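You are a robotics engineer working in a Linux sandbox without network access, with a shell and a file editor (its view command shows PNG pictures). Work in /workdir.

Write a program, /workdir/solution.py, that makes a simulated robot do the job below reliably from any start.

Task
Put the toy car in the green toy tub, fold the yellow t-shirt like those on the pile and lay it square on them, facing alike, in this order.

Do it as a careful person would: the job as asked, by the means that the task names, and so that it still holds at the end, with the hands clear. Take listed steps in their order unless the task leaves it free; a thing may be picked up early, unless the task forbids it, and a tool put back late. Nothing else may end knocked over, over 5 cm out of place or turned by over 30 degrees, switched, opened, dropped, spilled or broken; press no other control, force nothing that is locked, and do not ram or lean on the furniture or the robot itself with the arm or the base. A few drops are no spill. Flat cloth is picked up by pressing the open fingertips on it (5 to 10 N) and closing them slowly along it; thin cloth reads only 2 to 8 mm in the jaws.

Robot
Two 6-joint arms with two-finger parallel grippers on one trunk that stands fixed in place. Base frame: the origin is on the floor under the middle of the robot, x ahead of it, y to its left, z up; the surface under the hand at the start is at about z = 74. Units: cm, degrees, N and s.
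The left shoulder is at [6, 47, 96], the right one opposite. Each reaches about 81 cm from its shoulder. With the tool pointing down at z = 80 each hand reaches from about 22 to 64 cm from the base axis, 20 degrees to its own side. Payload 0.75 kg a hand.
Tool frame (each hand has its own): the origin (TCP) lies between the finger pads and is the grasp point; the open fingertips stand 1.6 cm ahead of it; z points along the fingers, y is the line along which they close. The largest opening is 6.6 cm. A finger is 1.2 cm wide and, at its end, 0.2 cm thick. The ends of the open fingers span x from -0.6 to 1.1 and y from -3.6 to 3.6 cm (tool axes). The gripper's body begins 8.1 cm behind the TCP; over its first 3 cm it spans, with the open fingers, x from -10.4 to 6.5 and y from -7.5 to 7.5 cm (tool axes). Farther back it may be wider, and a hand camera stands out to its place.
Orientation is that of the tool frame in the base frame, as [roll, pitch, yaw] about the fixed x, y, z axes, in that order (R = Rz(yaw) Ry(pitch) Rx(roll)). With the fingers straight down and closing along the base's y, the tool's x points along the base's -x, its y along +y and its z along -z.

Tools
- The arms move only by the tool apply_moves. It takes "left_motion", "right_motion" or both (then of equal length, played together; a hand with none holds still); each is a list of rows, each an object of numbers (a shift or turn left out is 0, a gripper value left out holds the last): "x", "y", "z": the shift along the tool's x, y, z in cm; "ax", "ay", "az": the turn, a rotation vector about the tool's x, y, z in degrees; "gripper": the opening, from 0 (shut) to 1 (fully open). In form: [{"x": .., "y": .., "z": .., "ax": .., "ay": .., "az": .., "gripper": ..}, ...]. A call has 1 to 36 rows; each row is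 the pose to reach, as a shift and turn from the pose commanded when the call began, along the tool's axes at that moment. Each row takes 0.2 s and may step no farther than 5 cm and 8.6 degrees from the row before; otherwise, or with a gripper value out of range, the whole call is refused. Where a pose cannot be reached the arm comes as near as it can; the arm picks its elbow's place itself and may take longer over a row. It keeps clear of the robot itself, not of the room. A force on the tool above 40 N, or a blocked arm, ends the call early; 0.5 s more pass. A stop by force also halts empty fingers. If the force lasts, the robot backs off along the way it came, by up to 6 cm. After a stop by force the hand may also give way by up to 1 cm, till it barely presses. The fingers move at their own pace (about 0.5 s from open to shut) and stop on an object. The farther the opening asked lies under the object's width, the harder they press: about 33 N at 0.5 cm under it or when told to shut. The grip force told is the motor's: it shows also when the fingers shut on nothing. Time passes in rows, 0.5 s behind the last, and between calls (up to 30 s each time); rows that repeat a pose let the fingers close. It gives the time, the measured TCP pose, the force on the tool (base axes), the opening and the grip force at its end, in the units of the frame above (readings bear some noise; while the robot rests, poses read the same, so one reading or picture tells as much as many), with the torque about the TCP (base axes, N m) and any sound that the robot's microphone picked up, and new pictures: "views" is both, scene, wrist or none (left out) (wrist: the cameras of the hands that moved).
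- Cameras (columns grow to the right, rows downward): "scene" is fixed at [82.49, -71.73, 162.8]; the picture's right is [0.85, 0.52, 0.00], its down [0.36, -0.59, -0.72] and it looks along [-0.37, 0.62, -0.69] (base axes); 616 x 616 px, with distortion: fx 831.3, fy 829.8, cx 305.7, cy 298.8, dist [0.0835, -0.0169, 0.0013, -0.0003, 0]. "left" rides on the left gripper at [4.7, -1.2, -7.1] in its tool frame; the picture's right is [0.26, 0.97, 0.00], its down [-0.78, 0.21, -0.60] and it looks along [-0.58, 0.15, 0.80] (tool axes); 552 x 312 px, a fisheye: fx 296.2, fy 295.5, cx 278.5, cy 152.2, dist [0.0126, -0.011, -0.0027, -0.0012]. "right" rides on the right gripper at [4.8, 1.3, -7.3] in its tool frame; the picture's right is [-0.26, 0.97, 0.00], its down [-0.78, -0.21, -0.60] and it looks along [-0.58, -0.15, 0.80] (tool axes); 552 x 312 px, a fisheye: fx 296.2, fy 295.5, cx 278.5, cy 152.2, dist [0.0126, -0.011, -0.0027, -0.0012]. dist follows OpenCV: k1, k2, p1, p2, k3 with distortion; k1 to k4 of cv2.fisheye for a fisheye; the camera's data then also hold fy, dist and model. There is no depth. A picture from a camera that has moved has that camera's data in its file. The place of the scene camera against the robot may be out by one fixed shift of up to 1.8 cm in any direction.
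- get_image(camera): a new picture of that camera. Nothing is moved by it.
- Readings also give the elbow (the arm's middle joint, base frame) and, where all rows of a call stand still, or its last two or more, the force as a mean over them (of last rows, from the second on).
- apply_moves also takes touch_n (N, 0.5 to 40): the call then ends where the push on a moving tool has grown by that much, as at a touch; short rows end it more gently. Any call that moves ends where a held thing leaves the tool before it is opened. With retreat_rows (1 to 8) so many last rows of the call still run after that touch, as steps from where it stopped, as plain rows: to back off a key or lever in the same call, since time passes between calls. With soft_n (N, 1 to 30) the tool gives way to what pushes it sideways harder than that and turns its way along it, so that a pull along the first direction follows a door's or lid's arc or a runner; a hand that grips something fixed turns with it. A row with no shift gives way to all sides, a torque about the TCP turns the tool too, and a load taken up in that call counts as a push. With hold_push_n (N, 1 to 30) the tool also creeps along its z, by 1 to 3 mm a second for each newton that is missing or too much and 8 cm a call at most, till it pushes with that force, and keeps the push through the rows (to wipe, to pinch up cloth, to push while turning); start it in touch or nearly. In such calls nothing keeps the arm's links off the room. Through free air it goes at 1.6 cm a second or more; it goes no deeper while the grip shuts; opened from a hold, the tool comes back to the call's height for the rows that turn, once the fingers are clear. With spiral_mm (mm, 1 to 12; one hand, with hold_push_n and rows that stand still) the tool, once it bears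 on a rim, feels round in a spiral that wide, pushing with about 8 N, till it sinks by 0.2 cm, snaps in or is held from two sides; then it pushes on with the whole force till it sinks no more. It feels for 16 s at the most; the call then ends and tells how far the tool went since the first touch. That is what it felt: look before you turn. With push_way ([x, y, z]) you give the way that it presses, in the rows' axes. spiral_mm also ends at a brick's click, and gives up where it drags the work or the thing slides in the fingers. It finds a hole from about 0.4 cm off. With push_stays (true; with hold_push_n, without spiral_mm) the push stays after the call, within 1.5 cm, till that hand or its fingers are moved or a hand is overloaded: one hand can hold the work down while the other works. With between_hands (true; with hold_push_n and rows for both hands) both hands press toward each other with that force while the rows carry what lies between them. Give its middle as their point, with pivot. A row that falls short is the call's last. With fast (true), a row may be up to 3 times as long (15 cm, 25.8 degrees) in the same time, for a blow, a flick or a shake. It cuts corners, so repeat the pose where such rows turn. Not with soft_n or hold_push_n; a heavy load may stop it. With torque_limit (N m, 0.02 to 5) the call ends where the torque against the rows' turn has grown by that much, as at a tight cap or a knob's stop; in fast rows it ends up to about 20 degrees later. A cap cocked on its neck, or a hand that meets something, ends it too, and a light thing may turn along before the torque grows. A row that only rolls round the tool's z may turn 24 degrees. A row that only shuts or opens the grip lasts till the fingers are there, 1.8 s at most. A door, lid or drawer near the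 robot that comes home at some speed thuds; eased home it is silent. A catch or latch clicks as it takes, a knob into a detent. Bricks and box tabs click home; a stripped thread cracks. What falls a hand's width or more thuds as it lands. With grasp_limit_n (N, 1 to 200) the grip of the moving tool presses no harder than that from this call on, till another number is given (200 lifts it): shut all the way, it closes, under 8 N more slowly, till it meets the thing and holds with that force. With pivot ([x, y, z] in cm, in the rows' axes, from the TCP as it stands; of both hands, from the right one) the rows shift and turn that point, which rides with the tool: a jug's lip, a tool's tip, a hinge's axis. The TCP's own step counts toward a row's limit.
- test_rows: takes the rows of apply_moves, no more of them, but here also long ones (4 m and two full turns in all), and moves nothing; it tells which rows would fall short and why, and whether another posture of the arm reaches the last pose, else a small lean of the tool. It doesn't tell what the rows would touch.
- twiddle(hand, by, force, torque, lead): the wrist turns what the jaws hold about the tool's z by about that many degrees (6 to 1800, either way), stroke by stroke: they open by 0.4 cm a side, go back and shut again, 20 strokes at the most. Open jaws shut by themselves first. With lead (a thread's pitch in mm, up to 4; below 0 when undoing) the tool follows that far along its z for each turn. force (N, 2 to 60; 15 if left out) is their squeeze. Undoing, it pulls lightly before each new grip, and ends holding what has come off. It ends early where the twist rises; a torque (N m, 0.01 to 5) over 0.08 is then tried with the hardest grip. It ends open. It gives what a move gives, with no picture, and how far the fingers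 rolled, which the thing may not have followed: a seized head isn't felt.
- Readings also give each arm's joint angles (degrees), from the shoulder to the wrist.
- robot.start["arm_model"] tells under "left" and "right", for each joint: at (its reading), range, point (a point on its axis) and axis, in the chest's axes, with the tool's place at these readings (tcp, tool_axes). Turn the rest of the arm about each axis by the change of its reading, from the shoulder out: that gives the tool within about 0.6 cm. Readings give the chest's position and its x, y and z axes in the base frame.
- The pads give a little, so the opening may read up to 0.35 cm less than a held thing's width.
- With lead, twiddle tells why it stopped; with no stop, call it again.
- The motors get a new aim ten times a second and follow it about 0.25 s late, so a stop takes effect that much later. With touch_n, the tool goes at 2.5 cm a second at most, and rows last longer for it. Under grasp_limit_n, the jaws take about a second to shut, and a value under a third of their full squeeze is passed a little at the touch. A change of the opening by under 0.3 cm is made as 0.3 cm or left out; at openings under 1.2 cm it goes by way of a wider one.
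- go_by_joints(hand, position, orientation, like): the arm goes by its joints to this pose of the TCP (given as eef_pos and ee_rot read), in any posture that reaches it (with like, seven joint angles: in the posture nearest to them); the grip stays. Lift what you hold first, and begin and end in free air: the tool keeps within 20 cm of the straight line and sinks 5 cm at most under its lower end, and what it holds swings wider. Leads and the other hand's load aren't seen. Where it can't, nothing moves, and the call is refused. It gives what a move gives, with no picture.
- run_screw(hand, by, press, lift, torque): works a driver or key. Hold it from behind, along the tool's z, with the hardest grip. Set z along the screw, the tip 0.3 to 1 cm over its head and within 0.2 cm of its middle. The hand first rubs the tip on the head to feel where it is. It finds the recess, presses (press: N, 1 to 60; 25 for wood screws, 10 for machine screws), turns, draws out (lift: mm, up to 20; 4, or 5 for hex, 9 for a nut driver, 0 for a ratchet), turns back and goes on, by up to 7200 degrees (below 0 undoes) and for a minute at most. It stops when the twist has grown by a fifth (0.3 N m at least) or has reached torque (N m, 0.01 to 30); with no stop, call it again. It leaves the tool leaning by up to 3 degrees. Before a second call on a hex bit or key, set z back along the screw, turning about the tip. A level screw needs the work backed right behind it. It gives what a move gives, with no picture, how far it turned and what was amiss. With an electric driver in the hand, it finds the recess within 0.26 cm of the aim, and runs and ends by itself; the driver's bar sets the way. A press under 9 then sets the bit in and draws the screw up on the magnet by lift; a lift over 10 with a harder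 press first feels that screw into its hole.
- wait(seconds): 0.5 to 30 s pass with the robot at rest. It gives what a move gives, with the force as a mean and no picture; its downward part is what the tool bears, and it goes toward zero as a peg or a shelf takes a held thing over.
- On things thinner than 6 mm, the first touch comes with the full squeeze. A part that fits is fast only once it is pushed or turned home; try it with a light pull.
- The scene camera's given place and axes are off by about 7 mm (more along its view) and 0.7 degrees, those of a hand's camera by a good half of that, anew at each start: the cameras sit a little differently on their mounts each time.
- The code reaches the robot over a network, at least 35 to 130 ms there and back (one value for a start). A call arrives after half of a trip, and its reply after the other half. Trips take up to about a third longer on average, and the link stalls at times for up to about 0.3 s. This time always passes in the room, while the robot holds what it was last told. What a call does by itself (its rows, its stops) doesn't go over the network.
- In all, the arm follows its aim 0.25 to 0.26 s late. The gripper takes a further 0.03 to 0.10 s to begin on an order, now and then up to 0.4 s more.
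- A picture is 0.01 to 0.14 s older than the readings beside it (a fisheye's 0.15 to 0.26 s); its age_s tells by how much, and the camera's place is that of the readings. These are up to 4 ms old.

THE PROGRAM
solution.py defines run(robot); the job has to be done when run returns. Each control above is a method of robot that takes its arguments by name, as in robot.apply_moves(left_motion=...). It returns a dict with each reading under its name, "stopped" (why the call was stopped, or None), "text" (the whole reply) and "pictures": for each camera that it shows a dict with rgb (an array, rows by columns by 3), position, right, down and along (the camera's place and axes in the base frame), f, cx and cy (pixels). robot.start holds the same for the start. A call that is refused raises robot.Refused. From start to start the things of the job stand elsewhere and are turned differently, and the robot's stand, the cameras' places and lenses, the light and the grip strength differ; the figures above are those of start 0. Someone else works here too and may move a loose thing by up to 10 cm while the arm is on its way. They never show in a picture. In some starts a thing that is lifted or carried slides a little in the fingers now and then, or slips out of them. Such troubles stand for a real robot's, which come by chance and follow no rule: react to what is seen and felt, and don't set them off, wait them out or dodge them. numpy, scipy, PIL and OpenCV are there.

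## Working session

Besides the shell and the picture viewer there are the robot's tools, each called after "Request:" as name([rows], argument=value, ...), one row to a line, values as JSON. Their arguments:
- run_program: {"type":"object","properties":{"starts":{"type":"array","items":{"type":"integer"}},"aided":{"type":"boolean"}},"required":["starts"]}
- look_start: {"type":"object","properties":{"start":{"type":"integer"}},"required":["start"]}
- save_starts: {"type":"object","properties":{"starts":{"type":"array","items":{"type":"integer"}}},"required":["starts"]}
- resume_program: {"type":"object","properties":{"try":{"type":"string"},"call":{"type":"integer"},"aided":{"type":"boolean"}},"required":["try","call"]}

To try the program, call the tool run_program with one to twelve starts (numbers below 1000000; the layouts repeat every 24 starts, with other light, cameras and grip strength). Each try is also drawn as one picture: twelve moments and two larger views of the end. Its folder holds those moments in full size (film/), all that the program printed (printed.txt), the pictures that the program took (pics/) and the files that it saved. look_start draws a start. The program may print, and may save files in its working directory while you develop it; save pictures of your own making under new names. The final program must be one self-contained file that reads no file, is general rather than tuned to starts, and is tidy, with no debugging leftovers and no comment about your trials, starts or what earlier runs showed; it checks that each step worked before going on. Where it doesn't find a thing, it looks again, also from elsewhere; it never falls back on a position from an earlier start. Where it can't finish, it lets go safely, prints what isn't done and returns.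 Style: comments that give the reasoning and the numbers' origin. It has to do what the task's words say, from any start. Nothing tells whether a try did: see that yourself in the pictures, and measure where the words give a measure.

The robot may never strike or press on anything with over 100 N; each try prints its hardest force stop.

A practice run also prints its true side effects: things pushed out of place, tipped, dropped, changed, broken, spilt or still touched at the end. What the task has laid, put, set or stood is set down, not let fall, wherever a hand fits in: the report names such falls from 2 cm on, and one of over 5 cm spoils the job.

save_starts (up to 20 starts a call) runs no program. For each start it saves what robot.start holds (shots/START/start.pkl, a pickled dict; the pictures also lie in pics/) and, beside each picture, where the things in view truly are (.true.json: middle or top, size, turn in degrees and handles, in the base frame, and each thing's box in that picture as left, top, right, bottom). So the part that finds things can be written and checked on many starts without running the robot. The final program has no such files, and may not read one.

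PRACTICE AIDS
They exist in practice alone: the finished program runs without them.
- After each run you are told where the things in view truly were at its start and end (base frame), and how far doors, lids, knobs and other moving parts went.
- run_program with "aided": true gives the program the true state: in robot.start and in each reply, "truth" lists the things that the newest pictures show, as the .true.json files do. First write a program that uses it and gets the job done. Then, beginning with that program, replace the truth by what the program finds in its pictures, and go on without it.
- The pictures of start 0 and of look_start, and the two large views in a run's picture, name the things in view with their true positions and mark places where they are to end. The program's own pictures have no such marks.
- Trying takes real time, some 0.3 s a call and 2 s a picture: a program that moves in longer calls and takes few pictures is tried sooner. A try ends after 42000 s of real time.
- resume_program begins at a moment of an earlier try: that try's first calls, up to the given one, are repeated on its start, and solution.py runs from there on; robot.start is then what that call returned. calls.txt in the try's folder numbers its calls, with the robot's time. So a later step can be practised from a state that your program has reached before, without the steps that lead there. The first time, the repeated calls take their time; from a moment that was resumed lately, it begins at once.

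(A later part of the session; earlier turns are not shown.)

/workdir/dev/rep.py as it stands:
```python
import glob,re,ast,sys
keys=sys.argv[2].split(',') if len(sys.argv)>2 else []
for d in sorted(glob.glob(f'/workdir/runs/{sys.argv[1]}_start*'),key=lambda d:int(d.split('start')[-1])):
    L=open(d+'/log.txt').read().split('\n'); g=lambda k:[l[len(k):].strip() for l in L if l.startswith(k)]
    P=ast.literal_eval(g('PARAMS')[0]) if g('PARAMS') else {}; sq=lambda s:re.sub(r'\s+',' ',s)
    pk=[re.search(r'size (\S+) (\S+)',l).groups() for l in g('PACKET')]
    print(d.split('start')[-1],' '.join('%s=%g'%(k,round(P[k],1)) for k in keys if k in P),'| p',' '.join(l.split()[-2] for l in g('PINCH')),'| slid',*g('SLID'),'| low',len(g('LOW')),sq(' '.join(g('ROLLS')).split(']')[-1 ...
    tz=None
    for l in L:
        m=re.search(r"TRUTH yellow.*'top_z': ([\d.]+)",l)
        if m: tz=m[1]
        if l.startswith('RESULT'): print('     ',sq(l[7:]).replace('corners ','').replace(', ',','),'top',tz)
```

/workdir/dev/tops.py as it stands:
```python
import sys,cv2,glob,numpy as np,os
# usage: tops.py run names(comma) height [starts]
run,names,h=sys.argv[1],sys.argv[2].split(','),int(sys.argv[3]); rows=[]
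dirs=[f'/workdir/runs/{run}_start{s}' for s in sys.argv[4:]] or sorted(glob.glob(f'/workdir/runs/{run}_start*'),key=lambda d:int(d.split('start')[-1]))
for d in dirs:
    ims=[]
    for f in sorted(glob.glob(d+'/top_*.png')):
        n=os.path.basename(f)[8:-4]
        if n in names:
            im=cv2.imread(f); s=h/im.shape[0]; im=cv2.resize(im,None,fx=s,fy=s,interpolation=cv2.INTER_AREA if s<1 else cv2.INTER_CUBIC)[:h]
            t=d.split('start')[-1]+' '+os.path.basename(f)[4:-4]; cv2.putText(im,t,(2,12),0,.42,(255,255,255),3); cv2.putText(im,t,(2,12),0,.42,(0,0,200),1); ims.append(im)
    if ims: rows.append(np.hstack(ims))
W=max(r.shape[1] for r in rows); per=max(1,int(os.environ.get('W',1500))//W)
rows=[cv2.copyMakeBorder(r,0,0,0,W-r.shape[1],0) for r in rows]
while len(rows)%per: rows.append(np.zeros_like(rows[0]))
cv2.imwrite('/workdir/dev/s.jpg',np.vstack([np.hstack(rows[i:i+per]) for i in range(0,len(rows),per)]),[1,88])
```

Request:
run_program(starts=[72,75,77,78,79,80,81,83,84,85,90,91], aided=true)

```text
start 72: the program ran to its end; ended at 297 s after 155 calls; force stops 0; side effects: none; picture: runs/046_start72/film.png
truly, at the start (base frame, cm): toy car middle [36.4, 4.7, 76.2], turned 9.0 degrees; toy tub top [56.8, 14.3, 74.4], turned -116.0 degrees; yellow t-shirt middle [53.1, -23.9, 74.2], its own corners (two of the hem, then the upper outer ends) [[32.2, -43.3, 74.2], [28.1, -10.2, 74.2], [61.4, 2.5, 74.3], [67.6, -47.6, 74.3]], the middle of its top edge [73.2, -21.5, 74.2], 100% lying open; green toy tub middle [56.8, 14.3, 76.2], turned -116.0 degrees
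truly, at the end (base frame, cm): toy car middle [56.8, 14.3, 76.6], turned 63.0 degrees; toy tub top [56.8, 14.3, 74.4], turned -116.0 degrees; yellow t-shirt middle [46.4, -67.0, 79.5], its own corners (two of the hem, then the upper outer ends) [[55.1, -67.3, 78.3], [53.9, -73.1, 78.8], [51.2, -62.6, 79.1], [49.6, -72.2, 80.3]], the middle of its top edge [56.4, -70.7, 78.3], 26% lying open; folded blue t-shirt middle [47.9, -66.8, 77.1], turned -109.0 degrees; folded red t-shirt middle [48.8, -66.6, 75.0], turned -111.0 degrees; green toy tub middle [56.8, 14.3, 76.2], turned -116.0 degrees

start 75: the program ran to its end; ended at 308 s after 164 calls; force stops 0; side effects: none; picture: runs/046_start75/film.png
truly, at the start (base frame, cm): toy car middle [22.9, -3.1, 76.2], turned -28.0 degrees; toy tub top [43.2, 8.4, 74.4], turned -88.0 degrees; yellow t-shirt middle [48.1, -23.9, 74.2], its own corners (two of the hem, then the upper outer ends) [[27.2, -43.3, 74.2], [23.1, -10.2, 74.2], [56.4, 2.5, 74.3], [62.6, -47.5, 74.3]], the middle of its top edge [68.2, -21.4, 74.2], 100% lying open; green toy tub middle [43.2, 8.4, 76.2], turned -88.0 degrees
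truly, at the end (base frame, cm): toy car middle [42.5, 9.5, 76.6], turned -95.0 degrees; toy tub top [43.2, 8.4, 74.4], turned -88.0 degrees; yellow t-shirt middle [44.6, -66.6, 79.5], its own corners (two of the hem, then the upper outer ends) [[52.9, -66.2, 78.9], [50.5, -66.2, 79.8], [47.3, -60.4, 79.2], [50.6, -68.7, 80.2]], the middle of its top edge [55.5, -62.4, 78.2], 28% lying open; folded blue t-shirt middle [44.8, -66.3, 77.1], turned -72.0 degrees; folded red t-shirt middle [45.7, -65.2, 75.0], turned -75.0 degrees; green toy tub middle [43.2, 8.4, 76.2], turned -88.0 degrees

start 77: the program ran to its end; ended at 303 s after 156 calls; force stops 0; side effects: none; picture: runs/046_start77/film.png
truly, at the start (base frame, cm): toy car middle [46.3, 12.7, 76.2], turned -65.0 degrees; toy tub top [64.2, 23.7, 74.4], turned -94.0 degrees; yellow t-shirt middle [58.1, -18.9, 74.2], its own corners (two of the hem, then the upper outer ends) [[37.2, -38.3, 74.2], [33.1, -5.2, 74.2], [66.4, 7.5, 74.3], [72.6, -42.6, 74.3]], the middle of its top edge [78.2, -16.5, 74.2], 100% lying open
truly, at the end (base frame, cm): toy car middle [63.2, 23.5, 76.6], turned -79.0 degrees; toy tub top [63.4, 23.9, 74.4], turned -91.0 degrees; yellow t-shirt middle [50.3, -64.1, 79.5], its own corners (two of the hem, then the upper outer ends) [[58.1, -59.7, 80.0], [59.5, -62.8, 78.9], [50.9, -58.4, 79.8], [55.7, -61.3, 79.4]], the middle of its top edge [60.5, -59.7, 78.5], 27% lying open; folded blue t-shirt middle [50.6, -63.3, 77.1], turned -72.0 degrees; folded red t-shirt middle [51.5, -62.2, 75.0], turned -75.0 degrees; green toy tub middle [63.4, 23.9, 76.2], turned -91.0 degrees

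start 78: the program ran to its end; ended at 288 s after 157 calls; force stops 0; side effects: none; picture: runs/046_start78/film.png
truly, at the start (base frame, cm): toy car middle [37.2, 13.2, 76.2], turned 60.0 degrees; toy tub top [49.0, -1.8, 74.4], turned -93.0 degrees; yellow t-shirt middle [58.8, -28.1, 74.2], its own corners (two of the hem, then the upper outer ends) [[37.8, -47.4, 74.2], [33.8, -14.4, 74.2], [67.2, -1.7, 74.3], [73.2, -51.8, 74.3]], the middle of its top edge [78.9, -25.7, 74.2], 100% lying open; green toy tub middle [49.0, -1.8, 76.2], turned -93.0 degrees
truly, at the end (base frame, cm): toy car middle [48.8, -1.5, 76.6], turned 88.0 degrees; toy tub top [48.9, -1.8, 74.4], turned -92.0 degrees; yellow t-shirt middle [51.2, -75.2, 79.6], its own corners (two of the hem, then the upper outer ends) [[59.2, -77.2, 78.6], [60.5, -80.2, 78.7], [54.6, -70.2, 79.2], [57.1, -77.2, 80.0]], the middle of its top edge [61.9, -74.0, 78.3], 26% lying open

start 79: the program ran to its end; ended at 342 s after 177 calls; force stops 0; side effects: none; picture: runs/046_start79/film.png
truly, at the start (base frame, cm): toy car middle [36.6, 20.1, 76.2], turned 141.0 degrees; toy tub top [49.7, 20.3, 74.4], turned -97.0 degrees; yellow t-shirt middle [58.1, -18.9, 74.2], its own corners (two of the hem, then the upper outer ends) [[37.2, -38.3, 74.2], [33.1, -5.2, 74.2], [66.4, 7.5, 74.3], [72.6, -42.6, 74.3]], the middle of its top edge [78.2, -16.5, 74.2], 100% lying open; green toy tub middle [49.7, 20.3, 76.2], turned -97.0 degrees
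truly, at the end (base frame, cm): toy car middle [49.6, 19.5, 76.6], turned -96.0 degrees; toy tub top [49.7, 20.3, 74.4], turned -97.0 degrees; yellow t-shirt middle [56.3, -60.0, 79.5], its own corners (two of the hem, then the upper outer ends) [[66.3, -53.5, 79.0], [64.8, -63.5, 78.3], [59.0, -53.8, 79.2], [61.5, -63.4, 80.4]], the middle of its top edge [67.5, -59.3, 78.3], 26% lying open; green toy tub middle [49.7, 20.3, 76.2], turned -97.0 degrees; folded blue t-shirt middle [58.1, -56.8, 77.1], turned -84.0 degrees; folded red t-shirt middle [59.4, -55.4, 75.0], turned -88.0 degrees

start 80: the program ran to its end; ended at 298 s after 160 calls; force stops 0; side effects: none; picture: runs/046_start80/film.png
truly, at the start (base frame, cm): toy car middle [29.4, 6.4, 76.2], turned -46.0 degrees; toy tub top [48.9, 13.0, 74.4], turned -103.0 degrees; yellow t-shirt middle [48.1, -23.9, 74.2], its own corners (two of the hem, then the upper outer ends) [[27.2, -43.3, 74.2], [23.1, -10.2, 74.2], [56.4, 2.5, 74.3], [62.6, -47.6, 74.3]], the middle of its top edge [68.2, -21.5, 74.2], 100% lying open; green toy tub middle [48.9, 13.0, 76.2], turned -103.0 degrees; folded blue t-shirt middle [37.1, -62.3, 77.1], turned -90.0 degrees; folded red t-shirt middle [38.1, -62.0, 75.0], turned -92.0 degrees
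truly, at the end (base frame, cm): toy car middle [49.1, 13.1, 76.6], turned 78.0 degrees; toy tub top [48.9, 13.0, 74.4], turned -103.0 degrees; yellow t-shirt middle [36.4, -63.2, 79.6], its own corners (two of the hem, then the upper outer ends) [[45.9, -63.3, 78.6], [45.8, -65.3, 78.6], [39.8, -57.1, 79.3], [40.5, -68.0, 80.2]], the middle of its top edge [47.4, -64.6, 78.3], 25% lying open; folded blue t-shirt middle [37.1, -62.3, 77.1], turned -90.0 degrees; folded red t-shirt middle [38.1, -62.0, 75.0], turned -92.0 degrees; green toy tub middle [48.9, 13.0, 76.2], turned -103.0 degrees

start 81: the program ran to its end; ended at 295 s after 161 calls; force stops 0; side effects: none; picture: runs/046_start81/film.png
truly, at the start (base frame, cm): toy car middle [38.5, 17.3, 76.2], turned -74.0 degrees; toy tub top [56.8, 15.8, 74.4], turned -86.0 degrees; yellow t-shirt middle [50.2, -24.7, 74.2], its own corners (two of the hem, then the upper outer ends) [[29.1, -43.9, 74.2], [25.3, -10.8, 74.2], [58.8, 1.6, 74.3], [64.4, -48.5, 74.3]], the middle of its top edge [70.4, -22.5, 74.2], 100% lying open; green toy tub middle [56.8, 15.8, 76.2], turned -86.0 degrees
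truly, at the end (base frame, cm): toy car middle [56.5, 15.5, 76.6], turned -90.0 degrees; toy tub top [56.8, 15.8, 74.4], turned -86.0 degrees; yellow t-shirt middle [41.8, -60.3, 79.7], its own corners (two of the hem, then the upper outer ends) [[50.1, -60.5, 78.9], [48.1, -64.3, 78.3], [46.7, -55.5, 79.1], [44.3, -66.1, 80.8]], the middle of its top edge [51.8, -63.3, 78.7], 26% lying open; folded blue t-shirt middle [43.1, -59.9, 77.1], turned -103.0 degrees; folded red t-shirt middle [44.0, -60.0, 75.0], turned -105.0 degrees; green toy tub middle [56.8, 15.8, 76.2], turned -86.0 degrees

start 83: the program ran to its end; ended at 355 s after 180 calls; force stops 0; side effects: none; picture: runs/046_start83/film.png
truly, at the start (base frame, cm): toy car middle [41.1, -6.3, 76.2], turned 83.0 degrees; toy tub top [55.3, 9.3, 74.4], turned -56.0 degrees; yellow t-shirt middle [47.3, -30.1, 74.2], its own corners (two of the hem, then the upper outer ends) [[26.1, -49.2, 74.2], [22.5, -16.0, 74.2], [56.1, -3.8, 74.3], [61.4, -54.0, 74.3]], the middle of its top edge [67.5, -28.0, 74.2], 100% lying open; orange tape roll middle [41.0, 71.0, 74.9], turned 90.0 degrees; fan capacitor middle [30.4, 70.5, 74.9], turned -84.0 degrees; brown mailer right inner wall middle [32.0, 82.1, 74.1], turned to 0.0 degrees (shut 90.0, open 0.0); brown mailer right wall top middle [32.0, 86.0, 74.1], turned to 0.0 degrees (shut 90.0, open 0.0); brown mailer right outer wall middle [32.0, 90.0, 74.1], turned to -0.0 degrees (shut 90.0, open 0.0); brown mailer right back ear middle [40.9, 91.6, 74.1], turned to 0.0 degrees (shut 90.0, open 0.0); brown mailer right lid wing middle [49.9, 92.1, 74.1], turned to 0.0 degrees (shut 90.0, open 0.0); brown mailer right front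 ear middle [23.1, 91.6, 74.1], turned to -0.0 degrees (shut 90.0, open 0.0); folded blue t-shirt middle [48.4, -73.4, 77.1], turned -63.0 degrees; folded red t-shirt middle [49.1, -73.0, 75.0], turned -65.0 degrees; brown mailer back wall middle [41.1, 103.0, 74.1], turned to -0.0 degrees (shut 90.0, open 0.0); brown mailer middle [32.0, 103.0, 74.1], turned -90.0 degrees
truly, at the end (base frame, cm): toy car middle [55.3, 9.1, 76.6], turned 124.0 degrees; toy tub top [55.3, 9.3, 74.4], turned -56.0 degrees; yellow t-shirt middle [49.6, -75.8, 79.5], its own corners (two of the hem, then the upper outer ends) [[57.7, -75.3, 79.1], [59.3, -75.6, 78.3], [51.8, -69.6, 79.5], [55.1, -77.0, 80.1]], the middle of its top edge [58.4, -69.1, 78.5], 27% lying open; fan capacitor middle [30.4, 70.5, 74.9], turned -84.0 degrees; orange tape roll middle [41.0, 71.0, 74.9], turned 90.0 degrees; green toy tub middle [55.3, 9.3, 76.2], turned -56.0 degrees
truly, parts that move: brown mailer right inner wall turns from 90 (shut) to 0 (open) degrees: 0 at the start, 0 to 0 on the way, 0 at the end; brown mailer right wall top turns from 90 (shut) to 0 (open) degrees: 0 at the start, 0 to 0 on the way, 0 at the end; brown mailer right outer wall turns from 90 (shut) to 0 (open) degrees: -0 at the start, -0 to -0 on the way, -0 at the end; brown mailer right back ear turns from 90 (shut) to 0 (open) degrees: 0 at the start, 0 to 0 on the way, 0 at the end; brown mailer right lid wing turns from 90 (shut) to 0 (open) degrees: 0 at the start, 0 to 0 on the way, 0 at the end; brown mailer right front ear turns from 90 (shut) to 0 (open) degrees: -0 at the start, -0 to -0 on the way, -0 at the end; brown mailer back wall turns from 90 (shut) to 0 (open) degrees: -0 at the start, -0 to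 -0 on the way, -0 at the end

start 84: the program ran to its end; ended at 60 s after 42 calls; force stops 0; side effects: none; picture: runs/046_start84/film.png
truly, at the start (base frame, cm): toy car middle [36.8, 17.9, 76.2], turned -102.0 degrees; toy tub top [49.9, 28.8, 74.4], turned -71.0 degrees; yellow t-shirt middle [48.1, -13.9, 74.2], its own corners (two of the hem, then the upper outer ends) [[27.2, -33.3, 74.2], [23.1, -0.2, 74.2], [56.4, 12.5, 74.3], [62.6, -37.6, 74.3]], the middle of its top edge [68.2, -11.5, 74.2], 100% lying open; green toy tub middle [49.9, 28.8, 76.2], turned -71.0 degrees
truly, at the end (base frame, cm): toy car middle [50.3, 28.6, 76.6], turned -71.0 degrees; toy tub top [49.9, 28.8, 74.4], turned -71.0 degrees; yellow t-shirt middle [48.1, -13.9, 74.2], its own corners (two of the hem, then the upper outer ends) [[27.2, -33.3, 74.2], [23.1, -0.2, 74.2], [56.4, 12.5, 74.3], [62.6, -37.6, 74.3]], the middle of its top edge [68.2, -11.5, 74.2], 100% lying open; folded blue t-shirt middle [40.0, -51.6, 77.1], turned -111.0 degrees; folded red t-shirt middle [40.9, -51.2, 75.0], turned -114.0 degrees; green toy tub middle [49.9, 28.8, 76.2], turned -71.0 degrees
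Not done: folding the shirt and laying it on the pile (the right hand can't look at [ 76. -91.  78.])

start 85: the program ran to its end; ended at 343 s after 169 calls; force stops 0; side effects: none; picture: runs/046_start85/film.png
truly, at the start (base frame, cm): toy car middle [36.4, 13.4, 76.2], turned 7.0 degrees; toy tub top [49.7, 11.8, 74.4], turned -99.0 degrees; yellow t-shirt middle [48.1, -23.9, 74.2], its own corners (two of the hem, then the upper outer ends) [[27.2, -43.3, 74.2], [23.1, -10.2, 74.2], [56.4, 2.5, 74.3], [62.6, -47.6, 74.3]], the middle of its top edge [68.2, -21.5, 74.2], 100% lying open; green toy tub middle [49.7, 11.8, 76.2], turned -99.0 degrees; folded blue t-shirt middle [41.8, -63.9, 77.1], turned -75.0 degrees
truly, at the end (base frame, cm): toy car middle [49.6, 11.3, 76.6], turned 80.0 degrees; toy tub top [49.7, 11.8, 74.4], turned -99.0 degrees; yellow t-shirt middle [41.1, -65.0, 79.6], its own corners (two of the hem, then the upper outer ends) [[49.0, -61.5, 78.5], [47.7, -65.3, 78.3], [42.9, -58.2, 79.6], [47.4, -65.1, 80.3]], the middle of its top edge [51.3, -62.4, 78.6], 26% lying open; folded blue t-shirt middle [41.8, -63.9, 77.1], turned -75.0 degrees; folded red t-shirt middle [42.8, -62.7, 75.0], turned -78.0 degrees; green toy tub middle [49.7, 11.8, 76.2], turned -99.0 degrees

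start 90: the program ran to its end; ended at 329 s after 180 calls; force stops 0; side effects: none; picture: runs/046_start90/film.png
truly, at the start (base frame, cm): toy car middle [37.7, 12.3, 76.2], turned -46.0 degrees; toy tub top [61.2, 23.3, 74.4], turned -62.0 degrees; yellow t-shirt middle [53.1, -18.9, 74.2], its own corners (two of the hem, then the upper outer ends) [[32.2, -38.3, 74.2], [28.1, -5.2, 74.2], [61.4, 7.5, 74.3], [67.6, -42.6, 74.3]], the middle of its top edge [73.2, -16.5, 74.2], 100% lying open; green toy tub middle [61.2, 23.3, 76.2], turned -62.0 degrees
truly, at the end (base frame, cm): toy car middle [60.9, 23.1, 76.6], turned 118.0 degrees; toy tub top [61.2, 23.3, 74.4], turned -62.0 degrees; yellow t-shirt middle [41.0, -60.0, 79.8], its own corners (two of the hem, then the upper outer ends) [[46.5, -53.8, 78.3], [48.9, -61.1, 78.3], [42.8, -54.6, 81.1], [47.8, -62.6, 79.8]], the middle of its top edge [48.1, -57.7, 78.3], 25% lying open; folded blue t-shirt middle [42.4, -60.2, 77.1], turned -77.0 degrees; folded red t-shirt middle [43.4, -58.9, 75.0], turned -79.0 degrees; green toy tub middle [61.2, 23.3, 76.2], turned -62.0 degrees

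start 91: the program ran to its end; ended at 301 s after 157 calls; force stops 0; side effects: none; picture: runs/046_start91/film.png
truly, at the start (base frame, cm): toy car middle [33.2, 13.9, 76.2], turned 155.0 degrees; toy tub top [56.4, 13.8, 74.4], turned -86.0 degrees; yellow t-shirt middle [54.5, -22.8, 74.2], its own corners (two of the hem, then the upper outer ends) [[33.4, -42.0, 74.2], [29.6, -8.9, 74.2], [63.1, 3.5, 74.3], [68.7, -46.6, 74.3]], the middle of its top edge [74.7, -20.6, 74.2], 100% lying open; green toy tub middle [56.4, 13.8, 76.2], turned -86.0 degrees
truly, at the end (base frame, cm): toy car middle [55.9, 13.5, 76.6], turned 92.0 degrees; toy tub top [56.4, 13.8, 74.4], turned -86.0 degrees; yellow t-shirt middle [43.8, -67.7, 79.6], its own corners (two of the hem, then the upper outer ends) [[53.4, -66.6, 79.1], [50.3, -72.4, 78.3], [48.4, -63.5, 79.8], [48.1, -73.1, 80.0]], the middle of its top edge [55.1, -70.7, 78.3], 27% lying open; folded blue t-shirt middle [45.2, -66.8, 77.1], turned -104.0 degrees; folded red t-shirt middle [46.2, -66.8, 75.0], turned -106.0 degrees; green toy tub middle [56.4, 13.8, 76.2], turned -86.0 degrees
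```

```bash
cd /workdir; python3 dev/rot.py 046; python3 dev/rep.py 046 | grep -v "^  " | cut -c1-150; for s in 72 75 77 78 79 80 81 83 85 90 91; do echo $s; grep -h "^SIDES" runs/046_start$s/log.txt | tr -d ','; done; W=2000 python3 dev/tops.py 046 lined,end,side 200
```

```text
046_72  L0  yaw -18(+1) D24 ln  2.5 pk 22.3 17.7|res -0.3  0.0 rot -2.5 20.7 19.5 z82.5|blue  0.0  0.0   0|n2 up=0 sb=5 sl=3.5 sz=5.6
046_91  L19 yaw -13(+1) D24 ln  1.0 pk 23.9 17.3|res  0.1 -0.7 rot -1.0 21.9 19.5 z82.6|blue  0.0  0.0   0|n2 up=2.5 sb=3 sl=2.5 sz=6.2
046_81  L9  yaw -12(+1) D24 ln  2.0 pk 23.1 17.2|res -0.3 -0.3 rot -4.5 21.2 19.1 z82.4|blue  0.0  0.0   0|n2 up=0 sb=3 sl=2.5 sz=6.2
046_80  L8  yaw   1(+1) D24 ln -0.0 pk 23.0 17.2|res  0.4 -0.0 rot -3.5 21.0 17.8 z82.7|blue  0.0  0.0   0|n2 up=0 sb=5 sl=3.5 sz=5.6
046_79  L7  yaw   6(+2) D24 ln  1.0 pk 22.9 17.2|res -0.9 -2.3 rot  0.0 21.2 19.7 z83.1|blue -0.2 -0.8   2|n3 up=2.5 sb=3 sl=3.5 sz=6.2
046_78  L6  yaw   8(+1) D24 ln -0.5 pk 22.8 17.2|res  0.3 -2.6 rot -0.5 21.2 19.2 z82.7|blue  0.0  0.0   0|n2 up=0 sb=5 sl=2.5 sz=5.6
046_90  L18 yaw  14(+1) D24 ln -2.0 pk 24.0 17.9|res -0.5  1.0 rot -2.0 20.2 19.8 z83.3|blue  0.0  0.0   0|n4 up=0 sb=3 sl=3.5 sz=6.2
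046_85  L13 yaw  15(+0) D24 ln -0.5 pk 23.8 17.2|res -0.2 -0.2 rot  1.0 21.8 19.0 z82.4|blue  0.0  0.0   0|n2 up=2.5 sb=5 sl=2.5 sz=5.6
046_77  L5  yaw  19(+1) D24 ln -0.5 pk 23.2 18.3|res  0.7 -0.5 rot  4.0 21.4 19.0 z82.1|blue  0.0  0.0   0|n2 up=0 sb=5 sl=3.5 sz=6.2
046_75  L3  yaw  19(+1) D24 ln -0.0 pk 24.2 18.0|res  0.7 -0.0 rot  2.5 22.6 19.7 z81.8|blue  0.0  0.0   0|n2 up=0 sb=5 sl=2.5 sz=5.6
046_83  L11 yaw  28(+1) D24 ln -0.5 pk 22.9 17.5|res  0.6 -1.8 rot  2.0 20.9 22.1 z82.4|blue  0.0  0.0   0|n3 up=0 sb=3 sl=3.5 sz=6.2
72  | p 0.29 0.32 0.32 0.32 0.5 0.68 | slid -1.99 | low 5  lean 20.0 offset 6.5 pk 22.4 17.75 
75  | p 0.35 0.35 0.33 0.4 0.53 0.68 | slid -1.92 | low 1  lean 1.21 offset 6.64 pk 23.57 18.27 
77  | p 0.28 0.34 0.31 0.34 0.59 0.59 | slid -1.53 | low 1  lean -0.33 offset 6.83 pk 22.48 18.44 
78  | p 0.34 0.34 0.34 0.36 0.62 0.7 | slid -2.37 | low 2  lean -0.3 offset 6.07 pk 22.41 17.42 
79  | p 0.3 0.34 0.3 0.3 0.72 0.68 | slid -1.43 | low 3  lean 4.91 offset 6.21 pk 22.48 17.15 
80  | p 0.3 0.33 0.33 0.33 0.63 0.66 | slid -2.54 | low 2  lean 0.04 offset 6.36 pk 22.47 17.47 
81  | p 0.34 0.35 0.34 0.38 0.62 0.7 | slid -2.19 | low 4  lean 11.9 offset 6.48 pk 22.92 17.17 
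83  | p 0.34 0.34 0.31 0.34 0.62 0.43 0.59 | slid -1.82 | low 2  lean -0.36 offset 5.46 pk 22.71 17.21 
84  | p  | slid | low 0  pk  the right hand can't look at [ 76. -91.  78.]
85  | p 0.32 0.36 0.32 0.38 0.73 0.69 | slid -1.57 | low 1  lean -0.5 offset 6.42 pk 23.34 17.36 
90  | p 0.32 0.34 0.36 0.31 0.52 0.43 0.71 | slid -1.3 | low 2  lean -1.78 offset 5.82 pk 23.5 18.13 
91  | p 0.3 0.33 0.32 0.34 0.65 0.73 | slid -1.16 | low 3  lean 2.94 offset 6.46 pk 23.31 17.62 
72
SIDES [9.0 9.1 9.2 9.3 9.4] [8.3 8.9 9.6 9.2 7.9] ends -10.27 8.36
SIDES [8.2 8.1 nan 8.2 8.0] [9.0 9.7 10.0 10.2 9.9] ends -10.36 8.9
75
SIDES [9.1 9.4 9.7 9.9 10.1] [9.1 9.7 9.9 9.5 8.6] ends -10.15 11.16
SIDES [9.0 9.1 9.1 9.1 9.2] [9.2 9.8 10.0 9.3 9.0] ends -10.11 11.38
77
SIDES [7.7 8.2 8.9 9.3 9.6] [10.2 9.8 9.7 9.7 9.3] ends -10.0 9.97
SIDES [7.6 7.8 8.3 8.8 8.9] [10.2 10.1 10.4 10.4 10.1] ends -10.03 10.12
78
SIDES [6.2 6.4 6.6 6.7 6.9] [10.6 11.4 11.9 12.1 11.0] ends -9.86 9.46
SIDES [6.1 6.0 5.9 5.8 5.5] [10.9 11.5 12.3 12.1 11.5] ends -9.78 10.04
79
SIDES [6.6 6.8 7.1 7.5 7.4] [10.8 10.9 12.1 11.4 9.0] ends -11.29 8.61
SIDES [5.9 5.6 5.6 5.6 5.5] [11.1 10.9 12.0 12.3 10.3] ends -11.32 9.52
80
SIDES [8.9 8.9 8.9 8.6 8.2] [8.3 8.5 8.7 9.1 8.8] ends -9.89 9.12
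SIDES [8.1 7.6 7.4 7.3 7.0] [9.0 9.6 10.3 10.5 10.2] ends -9.97 10.29
81
SIDES [8.7 8.7 8.7 8.7 8.6] [8.6 9.1 9.9 9.6 8.1] ends -10.72 9.15
SIDES [8.4 8.0 7.8 7.7 7.3] [8.8 9.4 10.1 10.0 9.2] ends -10.82 9.33
83
SIDES [6.5 7.2 7.9 8.9 9.4] [11.0 10.9 12.3 12.7 10.4] ends -9.7 9.98
SIDES [6.0 6.4 6.6 7.0 7.3] [10.9 10.9 11.7 12.3 11.1] ends -9.64 10.35
85
SIDES [8.0 8.7 9.1 9.4 9.4] [9.2 9.2 9.5 9.6 8.5] ends -10.87 8.9
SIDES [7.3 7.5 7.8 8.1 8.0] [9.7 9.7 10.0 9.9 9.3] ends -10.71 9.56
90
SIDES [9.5 9.7 10.2 10.7 10.0] [8.5 8.3 8.9 8.8 7.8] ends -10.33 8.2
SIDES [9.1 9.1 9.1 9.9 9.0] [9.0 9.2 9.7 9.7 8.4] ends -10.35 8.51
91
SIDES [8.0 8.4 8.9 8.9 8.9] [9.6 9.8 10.3 10.3 8.4] ends -10.52 9.62
SIDES [7.7 nan 7.8 7.8 7.6] [9.6 10.1 10.5 10.7 10.1] ends -10.5 10.84
```

View /workdir/dev/s.jpg

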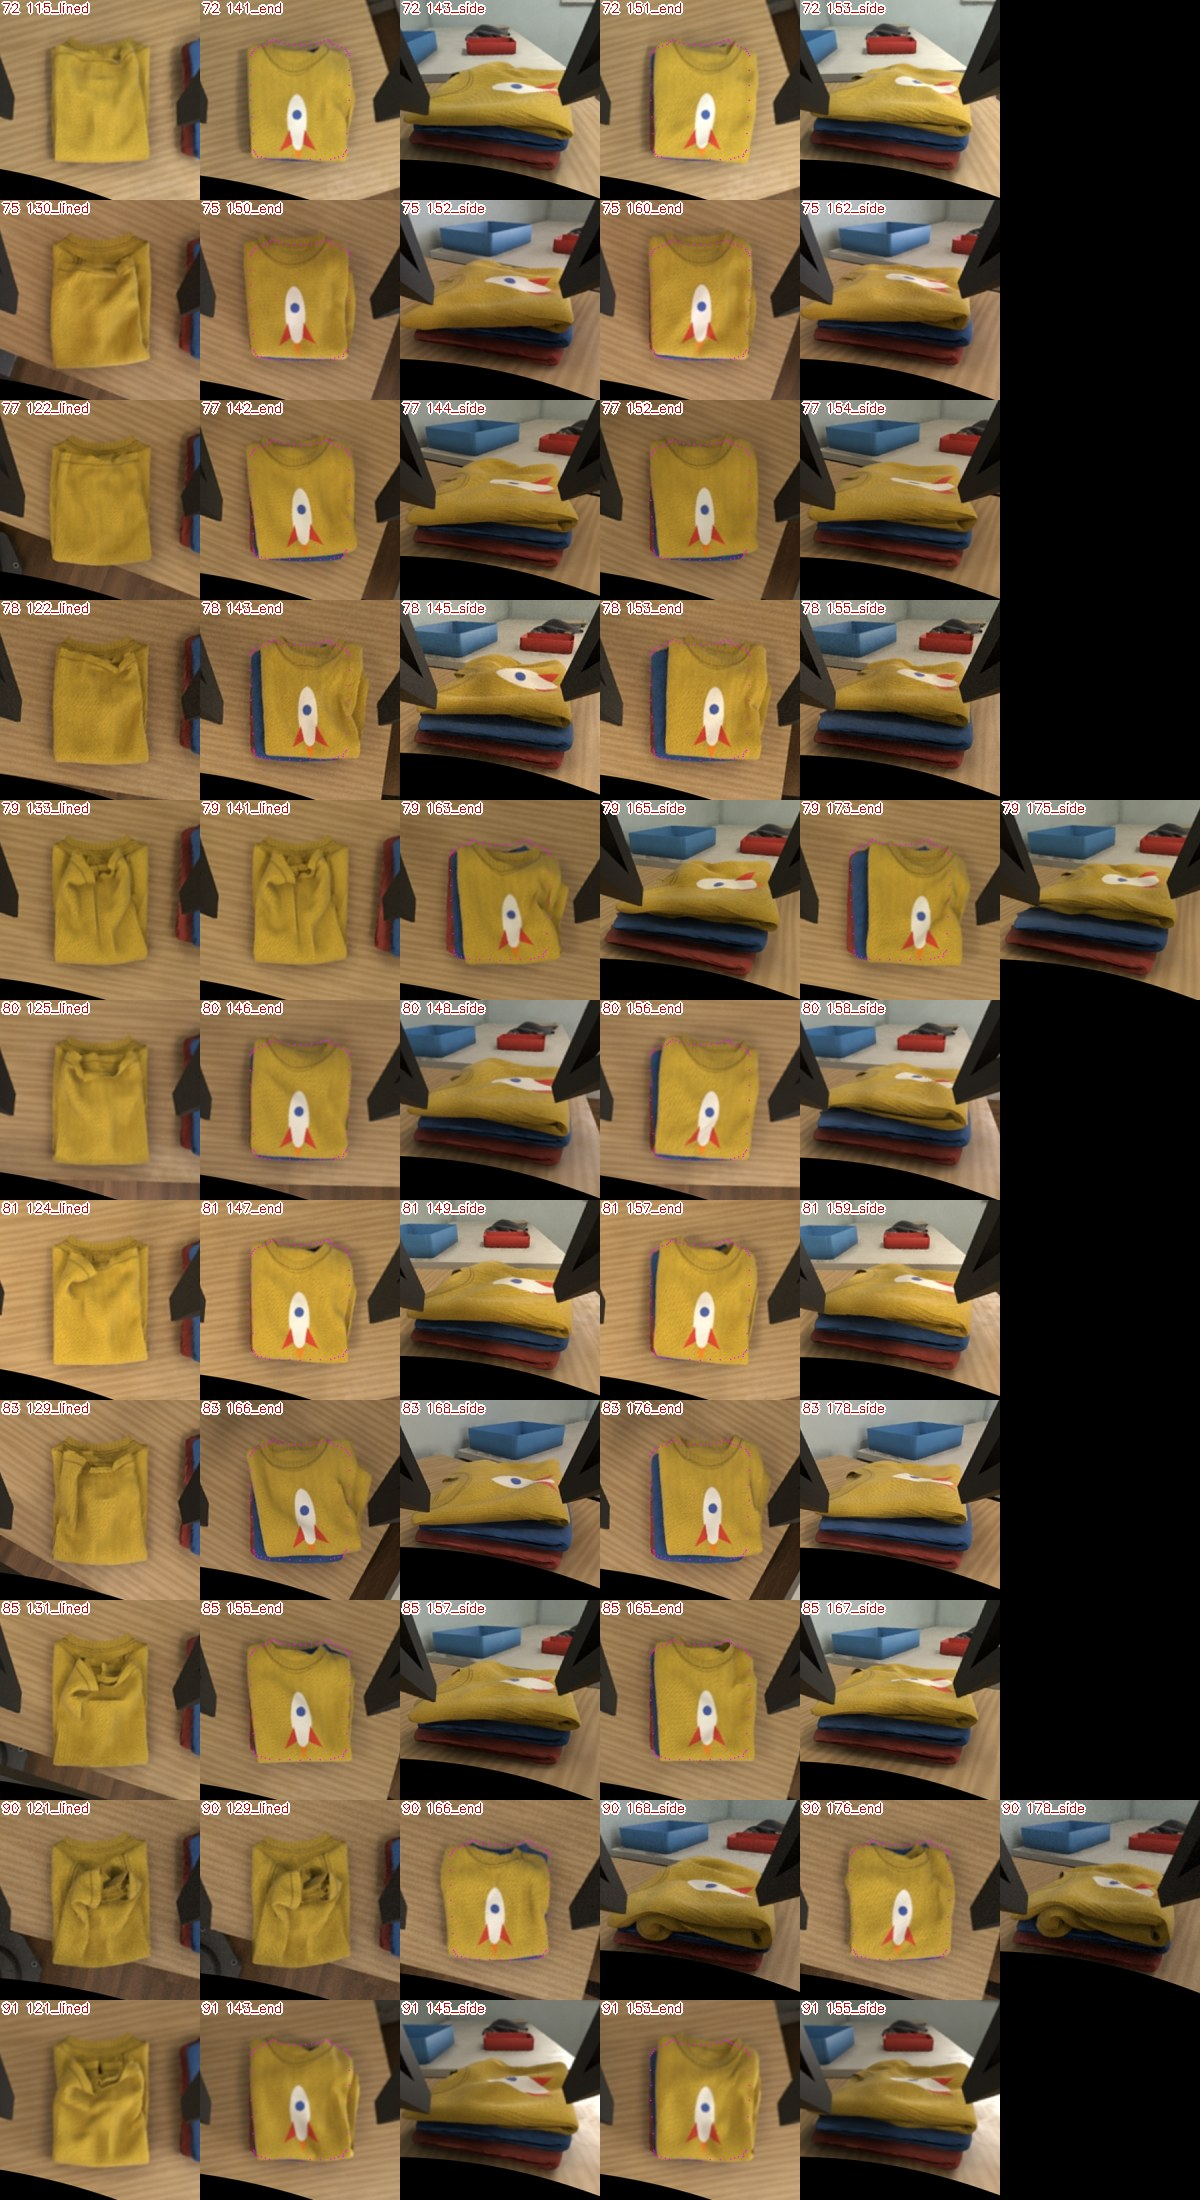

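```bash
cd /workdir && for s in 046_start78 046_start79 046_start83 046_start77 044_start54; do echo $s; grep -B1 -A7 "^ROLLS" runs/$s/log.txt | cut -c1-175 | grep -v "^PIN\|look"; done; W=1600 python3 dev/tops.py 046 strip,packet 260
```

```text
046_start78
ROLLS [-40, 10, 55, 50, 24, 7, 12] lean -0.3 offset 6.07
TWIST 10 [0, 0, 0, 0, 4, 4, 4, 4] yaw [1, 0, 0, 0, -5, -2, -1, -1] roll [50, 24, 7, 12]
137 lead<page_turn r 255.0 [ 52.6 -80.1  83.3] err [-0.1  0.3 -0.9] F [-4.7, 4.5, -1.2] op 0.68 16.8  
138 lead<page_turn r 256.0 [ 52.2 -77.9  82.1] err [ 0.2 -0.2 -0.1] F [-4.4, 3.7, 1.7] op 0.68 17.0  
END off [ 0.46 -5.6 ] 8.29 0.68
139 page_turn<put_on_pile r 257.3 [ 52.  -76.3  82.3] err [-0.3 -0.3 -1.5] F [14.4, -13.0, -2.8] op 3.98 0.2  
140 page_turn<put_on_pile r 259.1 [ 50.2 -78.6  88.4] err [ 0.1  0.1 -1.8] F [8.4, -5.7, -3.0] op 3.98 0.0  
046_start79
ROLLS [-40, 10, 55, 55, 46, 25, 35] lean 4.91 offset 6.21
TWIST 8 [5, 5, 5, 5, 5, 10, 10, 11] yaw [-1, 0, 0, 0, 0, -6, -2, -4] roll [55, 46, 25, 35]
157 lead<page_turn r 307.1 [ 59.1 -62.7  86.4] err [-0.9  0.6 -0.4] F [-12.6, 7.6, -1.0] op 0.65 26.3  
158 lead<page_turn r 308.7 [ 59.1 -62.8  83.2] err [-0.8  0.3 -0.1] F [-11.1, 7.3, 1.8] op 0.65 26.1  
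END off [-0.47 -4.97] 7.77 0.65
159 page_turn<put_on_pile r 310.1 [ 58.9 -61.4  84. ] err [-1.   0.1 -1.2] F [15.9, -11.0, -4.1] op 3.95 0.1  
160 page_turn<put_on_pile r 311.9 [ 57.5 -64.7  90. ] err [-0.9  0.3 -1.8] F [0.4, 0.0, -4.7] op 3.95 0.1  
046_start83
ROLLS [-40, 10, 55, 41, 17, 2, 9] lean -0.36 offset 5.46
TWIST 31 [0, 0, 0, 0, 1, 2, 1, 3] yaw [0, 0, 0, 0, -1, -1, 0, -1] roll [41, 17, 2, 9]
160 lead<page_turn r 318.6 [ 52.4 -78.8  83.9] err [0.1 0.8 0.2] F [-12.9, 10.0, -0.1] op 0.59 24.7  
161 lead<page_turn r 319.7 [ 51.3 -76.9  82.8] err [0.4 0.5 0.3] F [-9.5, 9.0, 0.9] op 0.59 24.2  
END off [ 0.88 -4.48] 8.84 0.59
162 page_turn<put_on_pile r 321.1 [ 50.5 -75.6  83.1] err [-0.2  0.3 -1. ] F [15.6, -12.1, -1.9] op 3.97 0.6  
163 page_turn<put_on_pile r 323.0 [ 49.3 -76.7  89. ] err [ 0.1  0.8 -1.4] F [3.6, -1.9, -3.9] op 3.97 0.0  
046_start77
ROLLS [-40, 10, 55, 55, 41, 17, 27] lean -0.33 offset 6.83
TWIST 22 [0, 0, 0, 0, 0, 2, 3, 4] yaw [1, 0, 0, 0, 0, -2, -1, -3] roll [55, 41, 17, 27]
136 lead<page_turn r 268.6 [ 52.8 -70.2  83.3] err [ 0.2  1.  -1.5] F [16.1, -8.8, -2.9] op 0.56 23.1  
137 lead<page_turn r 269.8 [ 52.4 -69.2  81.6] err [ 0.3  0.7 -0.2] F [-12.7, 9.3, 1.5] op 0.56 22.9  
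END off [ 0.8 -5.6] 7.97 0.56
138 page_turn<put_on_pile r 271.2 [ 51.8 -67.9  82.3] err [-0.   0.5 -1.4] F [16.7, -10.8, -3.6] op 3.97 0.0  
139 page_turn<put_on_pile r 273.1 [ 50.7 -70.3  88.3] err [ 0.4  0.8 -1.4] F [17.4, -11.4, -1.8] op 3.97 0.1  
044_start54
ROLLS [-40, 10, 55, 52, 28, 11, 18] lean 0.1 offset 5.6
164 lead<page_turn r 304.4 [ 51.4 -77.6  82. ] err [-0.2  0.3 -0.2] F [-13.3, 11.6, 0.5] op 0.59 19.9  
END off [-0.6  -4.58] 8.15 0.59
165 page_turn<put_on_pile r 305.7 [ 51.1 -76.1  82.4] err [-0.5  0.  -1.3] F [14.3, -11.4, -3.0] op 3.99 0.0  
166 page_turn<put_on_pile r 307.6 [ 49.2 -78.3  88.4] err [-0.1  0.4 -1.3] F [14.1, -11.8, -1.4] op 3.99 0.0  
PACKET [ 51.61 -72.74] 7.59 size 21.45 19.88
  TRUTH yellow t-shirt {'centre': [50.0, -73.1, 79.8], 'corners': [[39.8, -66.1, 79.6], [42.1, -83.5, 79.9], [60.7, -79.7, 79.3], [58.5, -62.2, 78.8]], 'top_z': 82.7, 'own_cor
```

View /workdir/dev/s.jpg

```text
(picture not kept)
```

```bash
cd /workdir; python3 dev/rep.py 046 | grep "^  " | sed 's/.*top//' | tr '\n' ' '; W=1400 python3 dev/tops.py 046 end,side 340 75 80 85 91
```

```text
 82.5  81.6  81.8  81.6  82.1  81.5  82.7  82.0  83.1  82.1  82.7  81.6  82.4  81.8  82.4  81.6  82.4  81.6  83.3  82.6  82.6  82.2 
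```

View /workdir/dev/s.jpg

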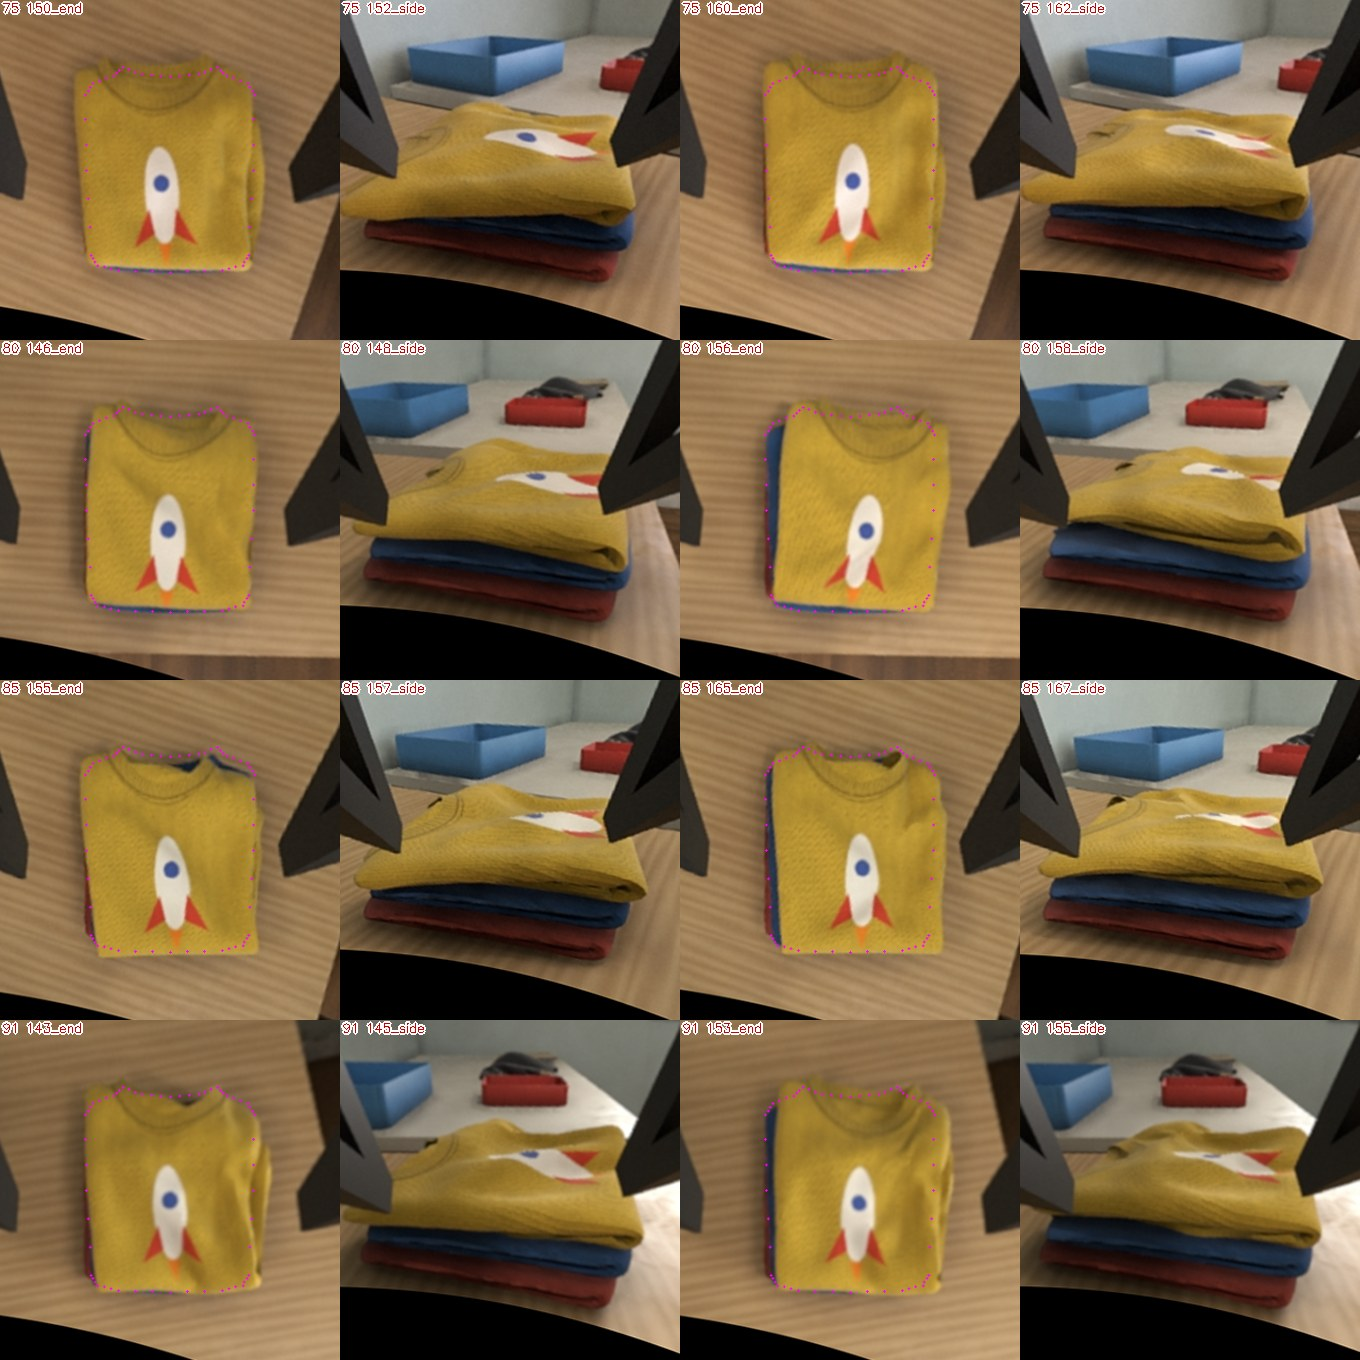

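```bash
cd /workdir && W=1700 python3 dev/tops.py 046 side-1,side1 240 77 79 90 91; for s in 77 79 90 91; do grep -hE "^(DRAG|ALONG|STRIP)" runs/046_start$s/log.txt | cut -c1-130; done
```

```text
ALONG 0.8 61.7
DRAG needed 9.47 room 18.02
DRAG needed -1.34 room 8.25
ALONG 0.8 66.92
STRIP [ 33.12 -31.66] 4.24 neck 42.15 width [14.6, 15.5, 16.7, 17.5, 17.8, 17.9, 18.0, 18.1, 17.8, 17.6]
STRIP [ 52.26 -30.51] 4.12 neck 21.54 width [18.3, 18.2, 18.2, 18.2, 17.9, 16.4, nan, nan, nan, nan]
ALONG 0.8 59.42
DRAG needed 8.85 room 12.5
DRAG needed 7.91 room 4.54
ALONG 0.8 67.8
STRIP [ 33.73 -29.58] -9.32 neck 41.83 width [13.7, 14.6, 15.2, 16.0, 16.6, 16.8, 16.3, 16.5, 16.9, 17.1]
STRIP [ 52.06 -32.95] -7.02 neck 21.46 width [16.9, 16.5, 16.9, 17.3, 17.3, 15.9, nan, nan, nan, nan]
ALONG 0.8 55.92
DRAG needed 2.23 room 14.57
ALONG 0.8 69.41
STRIP [ 27.94 -22.12] 4.39 neck 42.02 width [14.6, 15.4, 16.7, 17.8, 18.2, 18.2, 17.7, 17.4, 17.8, 17.4]
STRIP [ 46.35 -20.58] 4.05 neck 22.18 width [18.3, 17.8, 17.5, 17.8, 17.5, 16.8, nan, nan, nan, nan]
ALONG 0.8 57.12
DRAG needed 1.85 room 17.33
ALONG 0.8 68.22
STRIP [ 29.57 -25.08] 2.15 neck 42.02 width [15.9, 16.4, 17.0, 17.6, 17.7, 17.5, 17.0, 16.8, 16.5, 16.7]
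STRIP [ 48.15 -24.55] 1.59 neck 22.21 width [17.7, 17.4, 17.0, 17.1, 16.9, 16.7, nan, nan, nan, nan]
```

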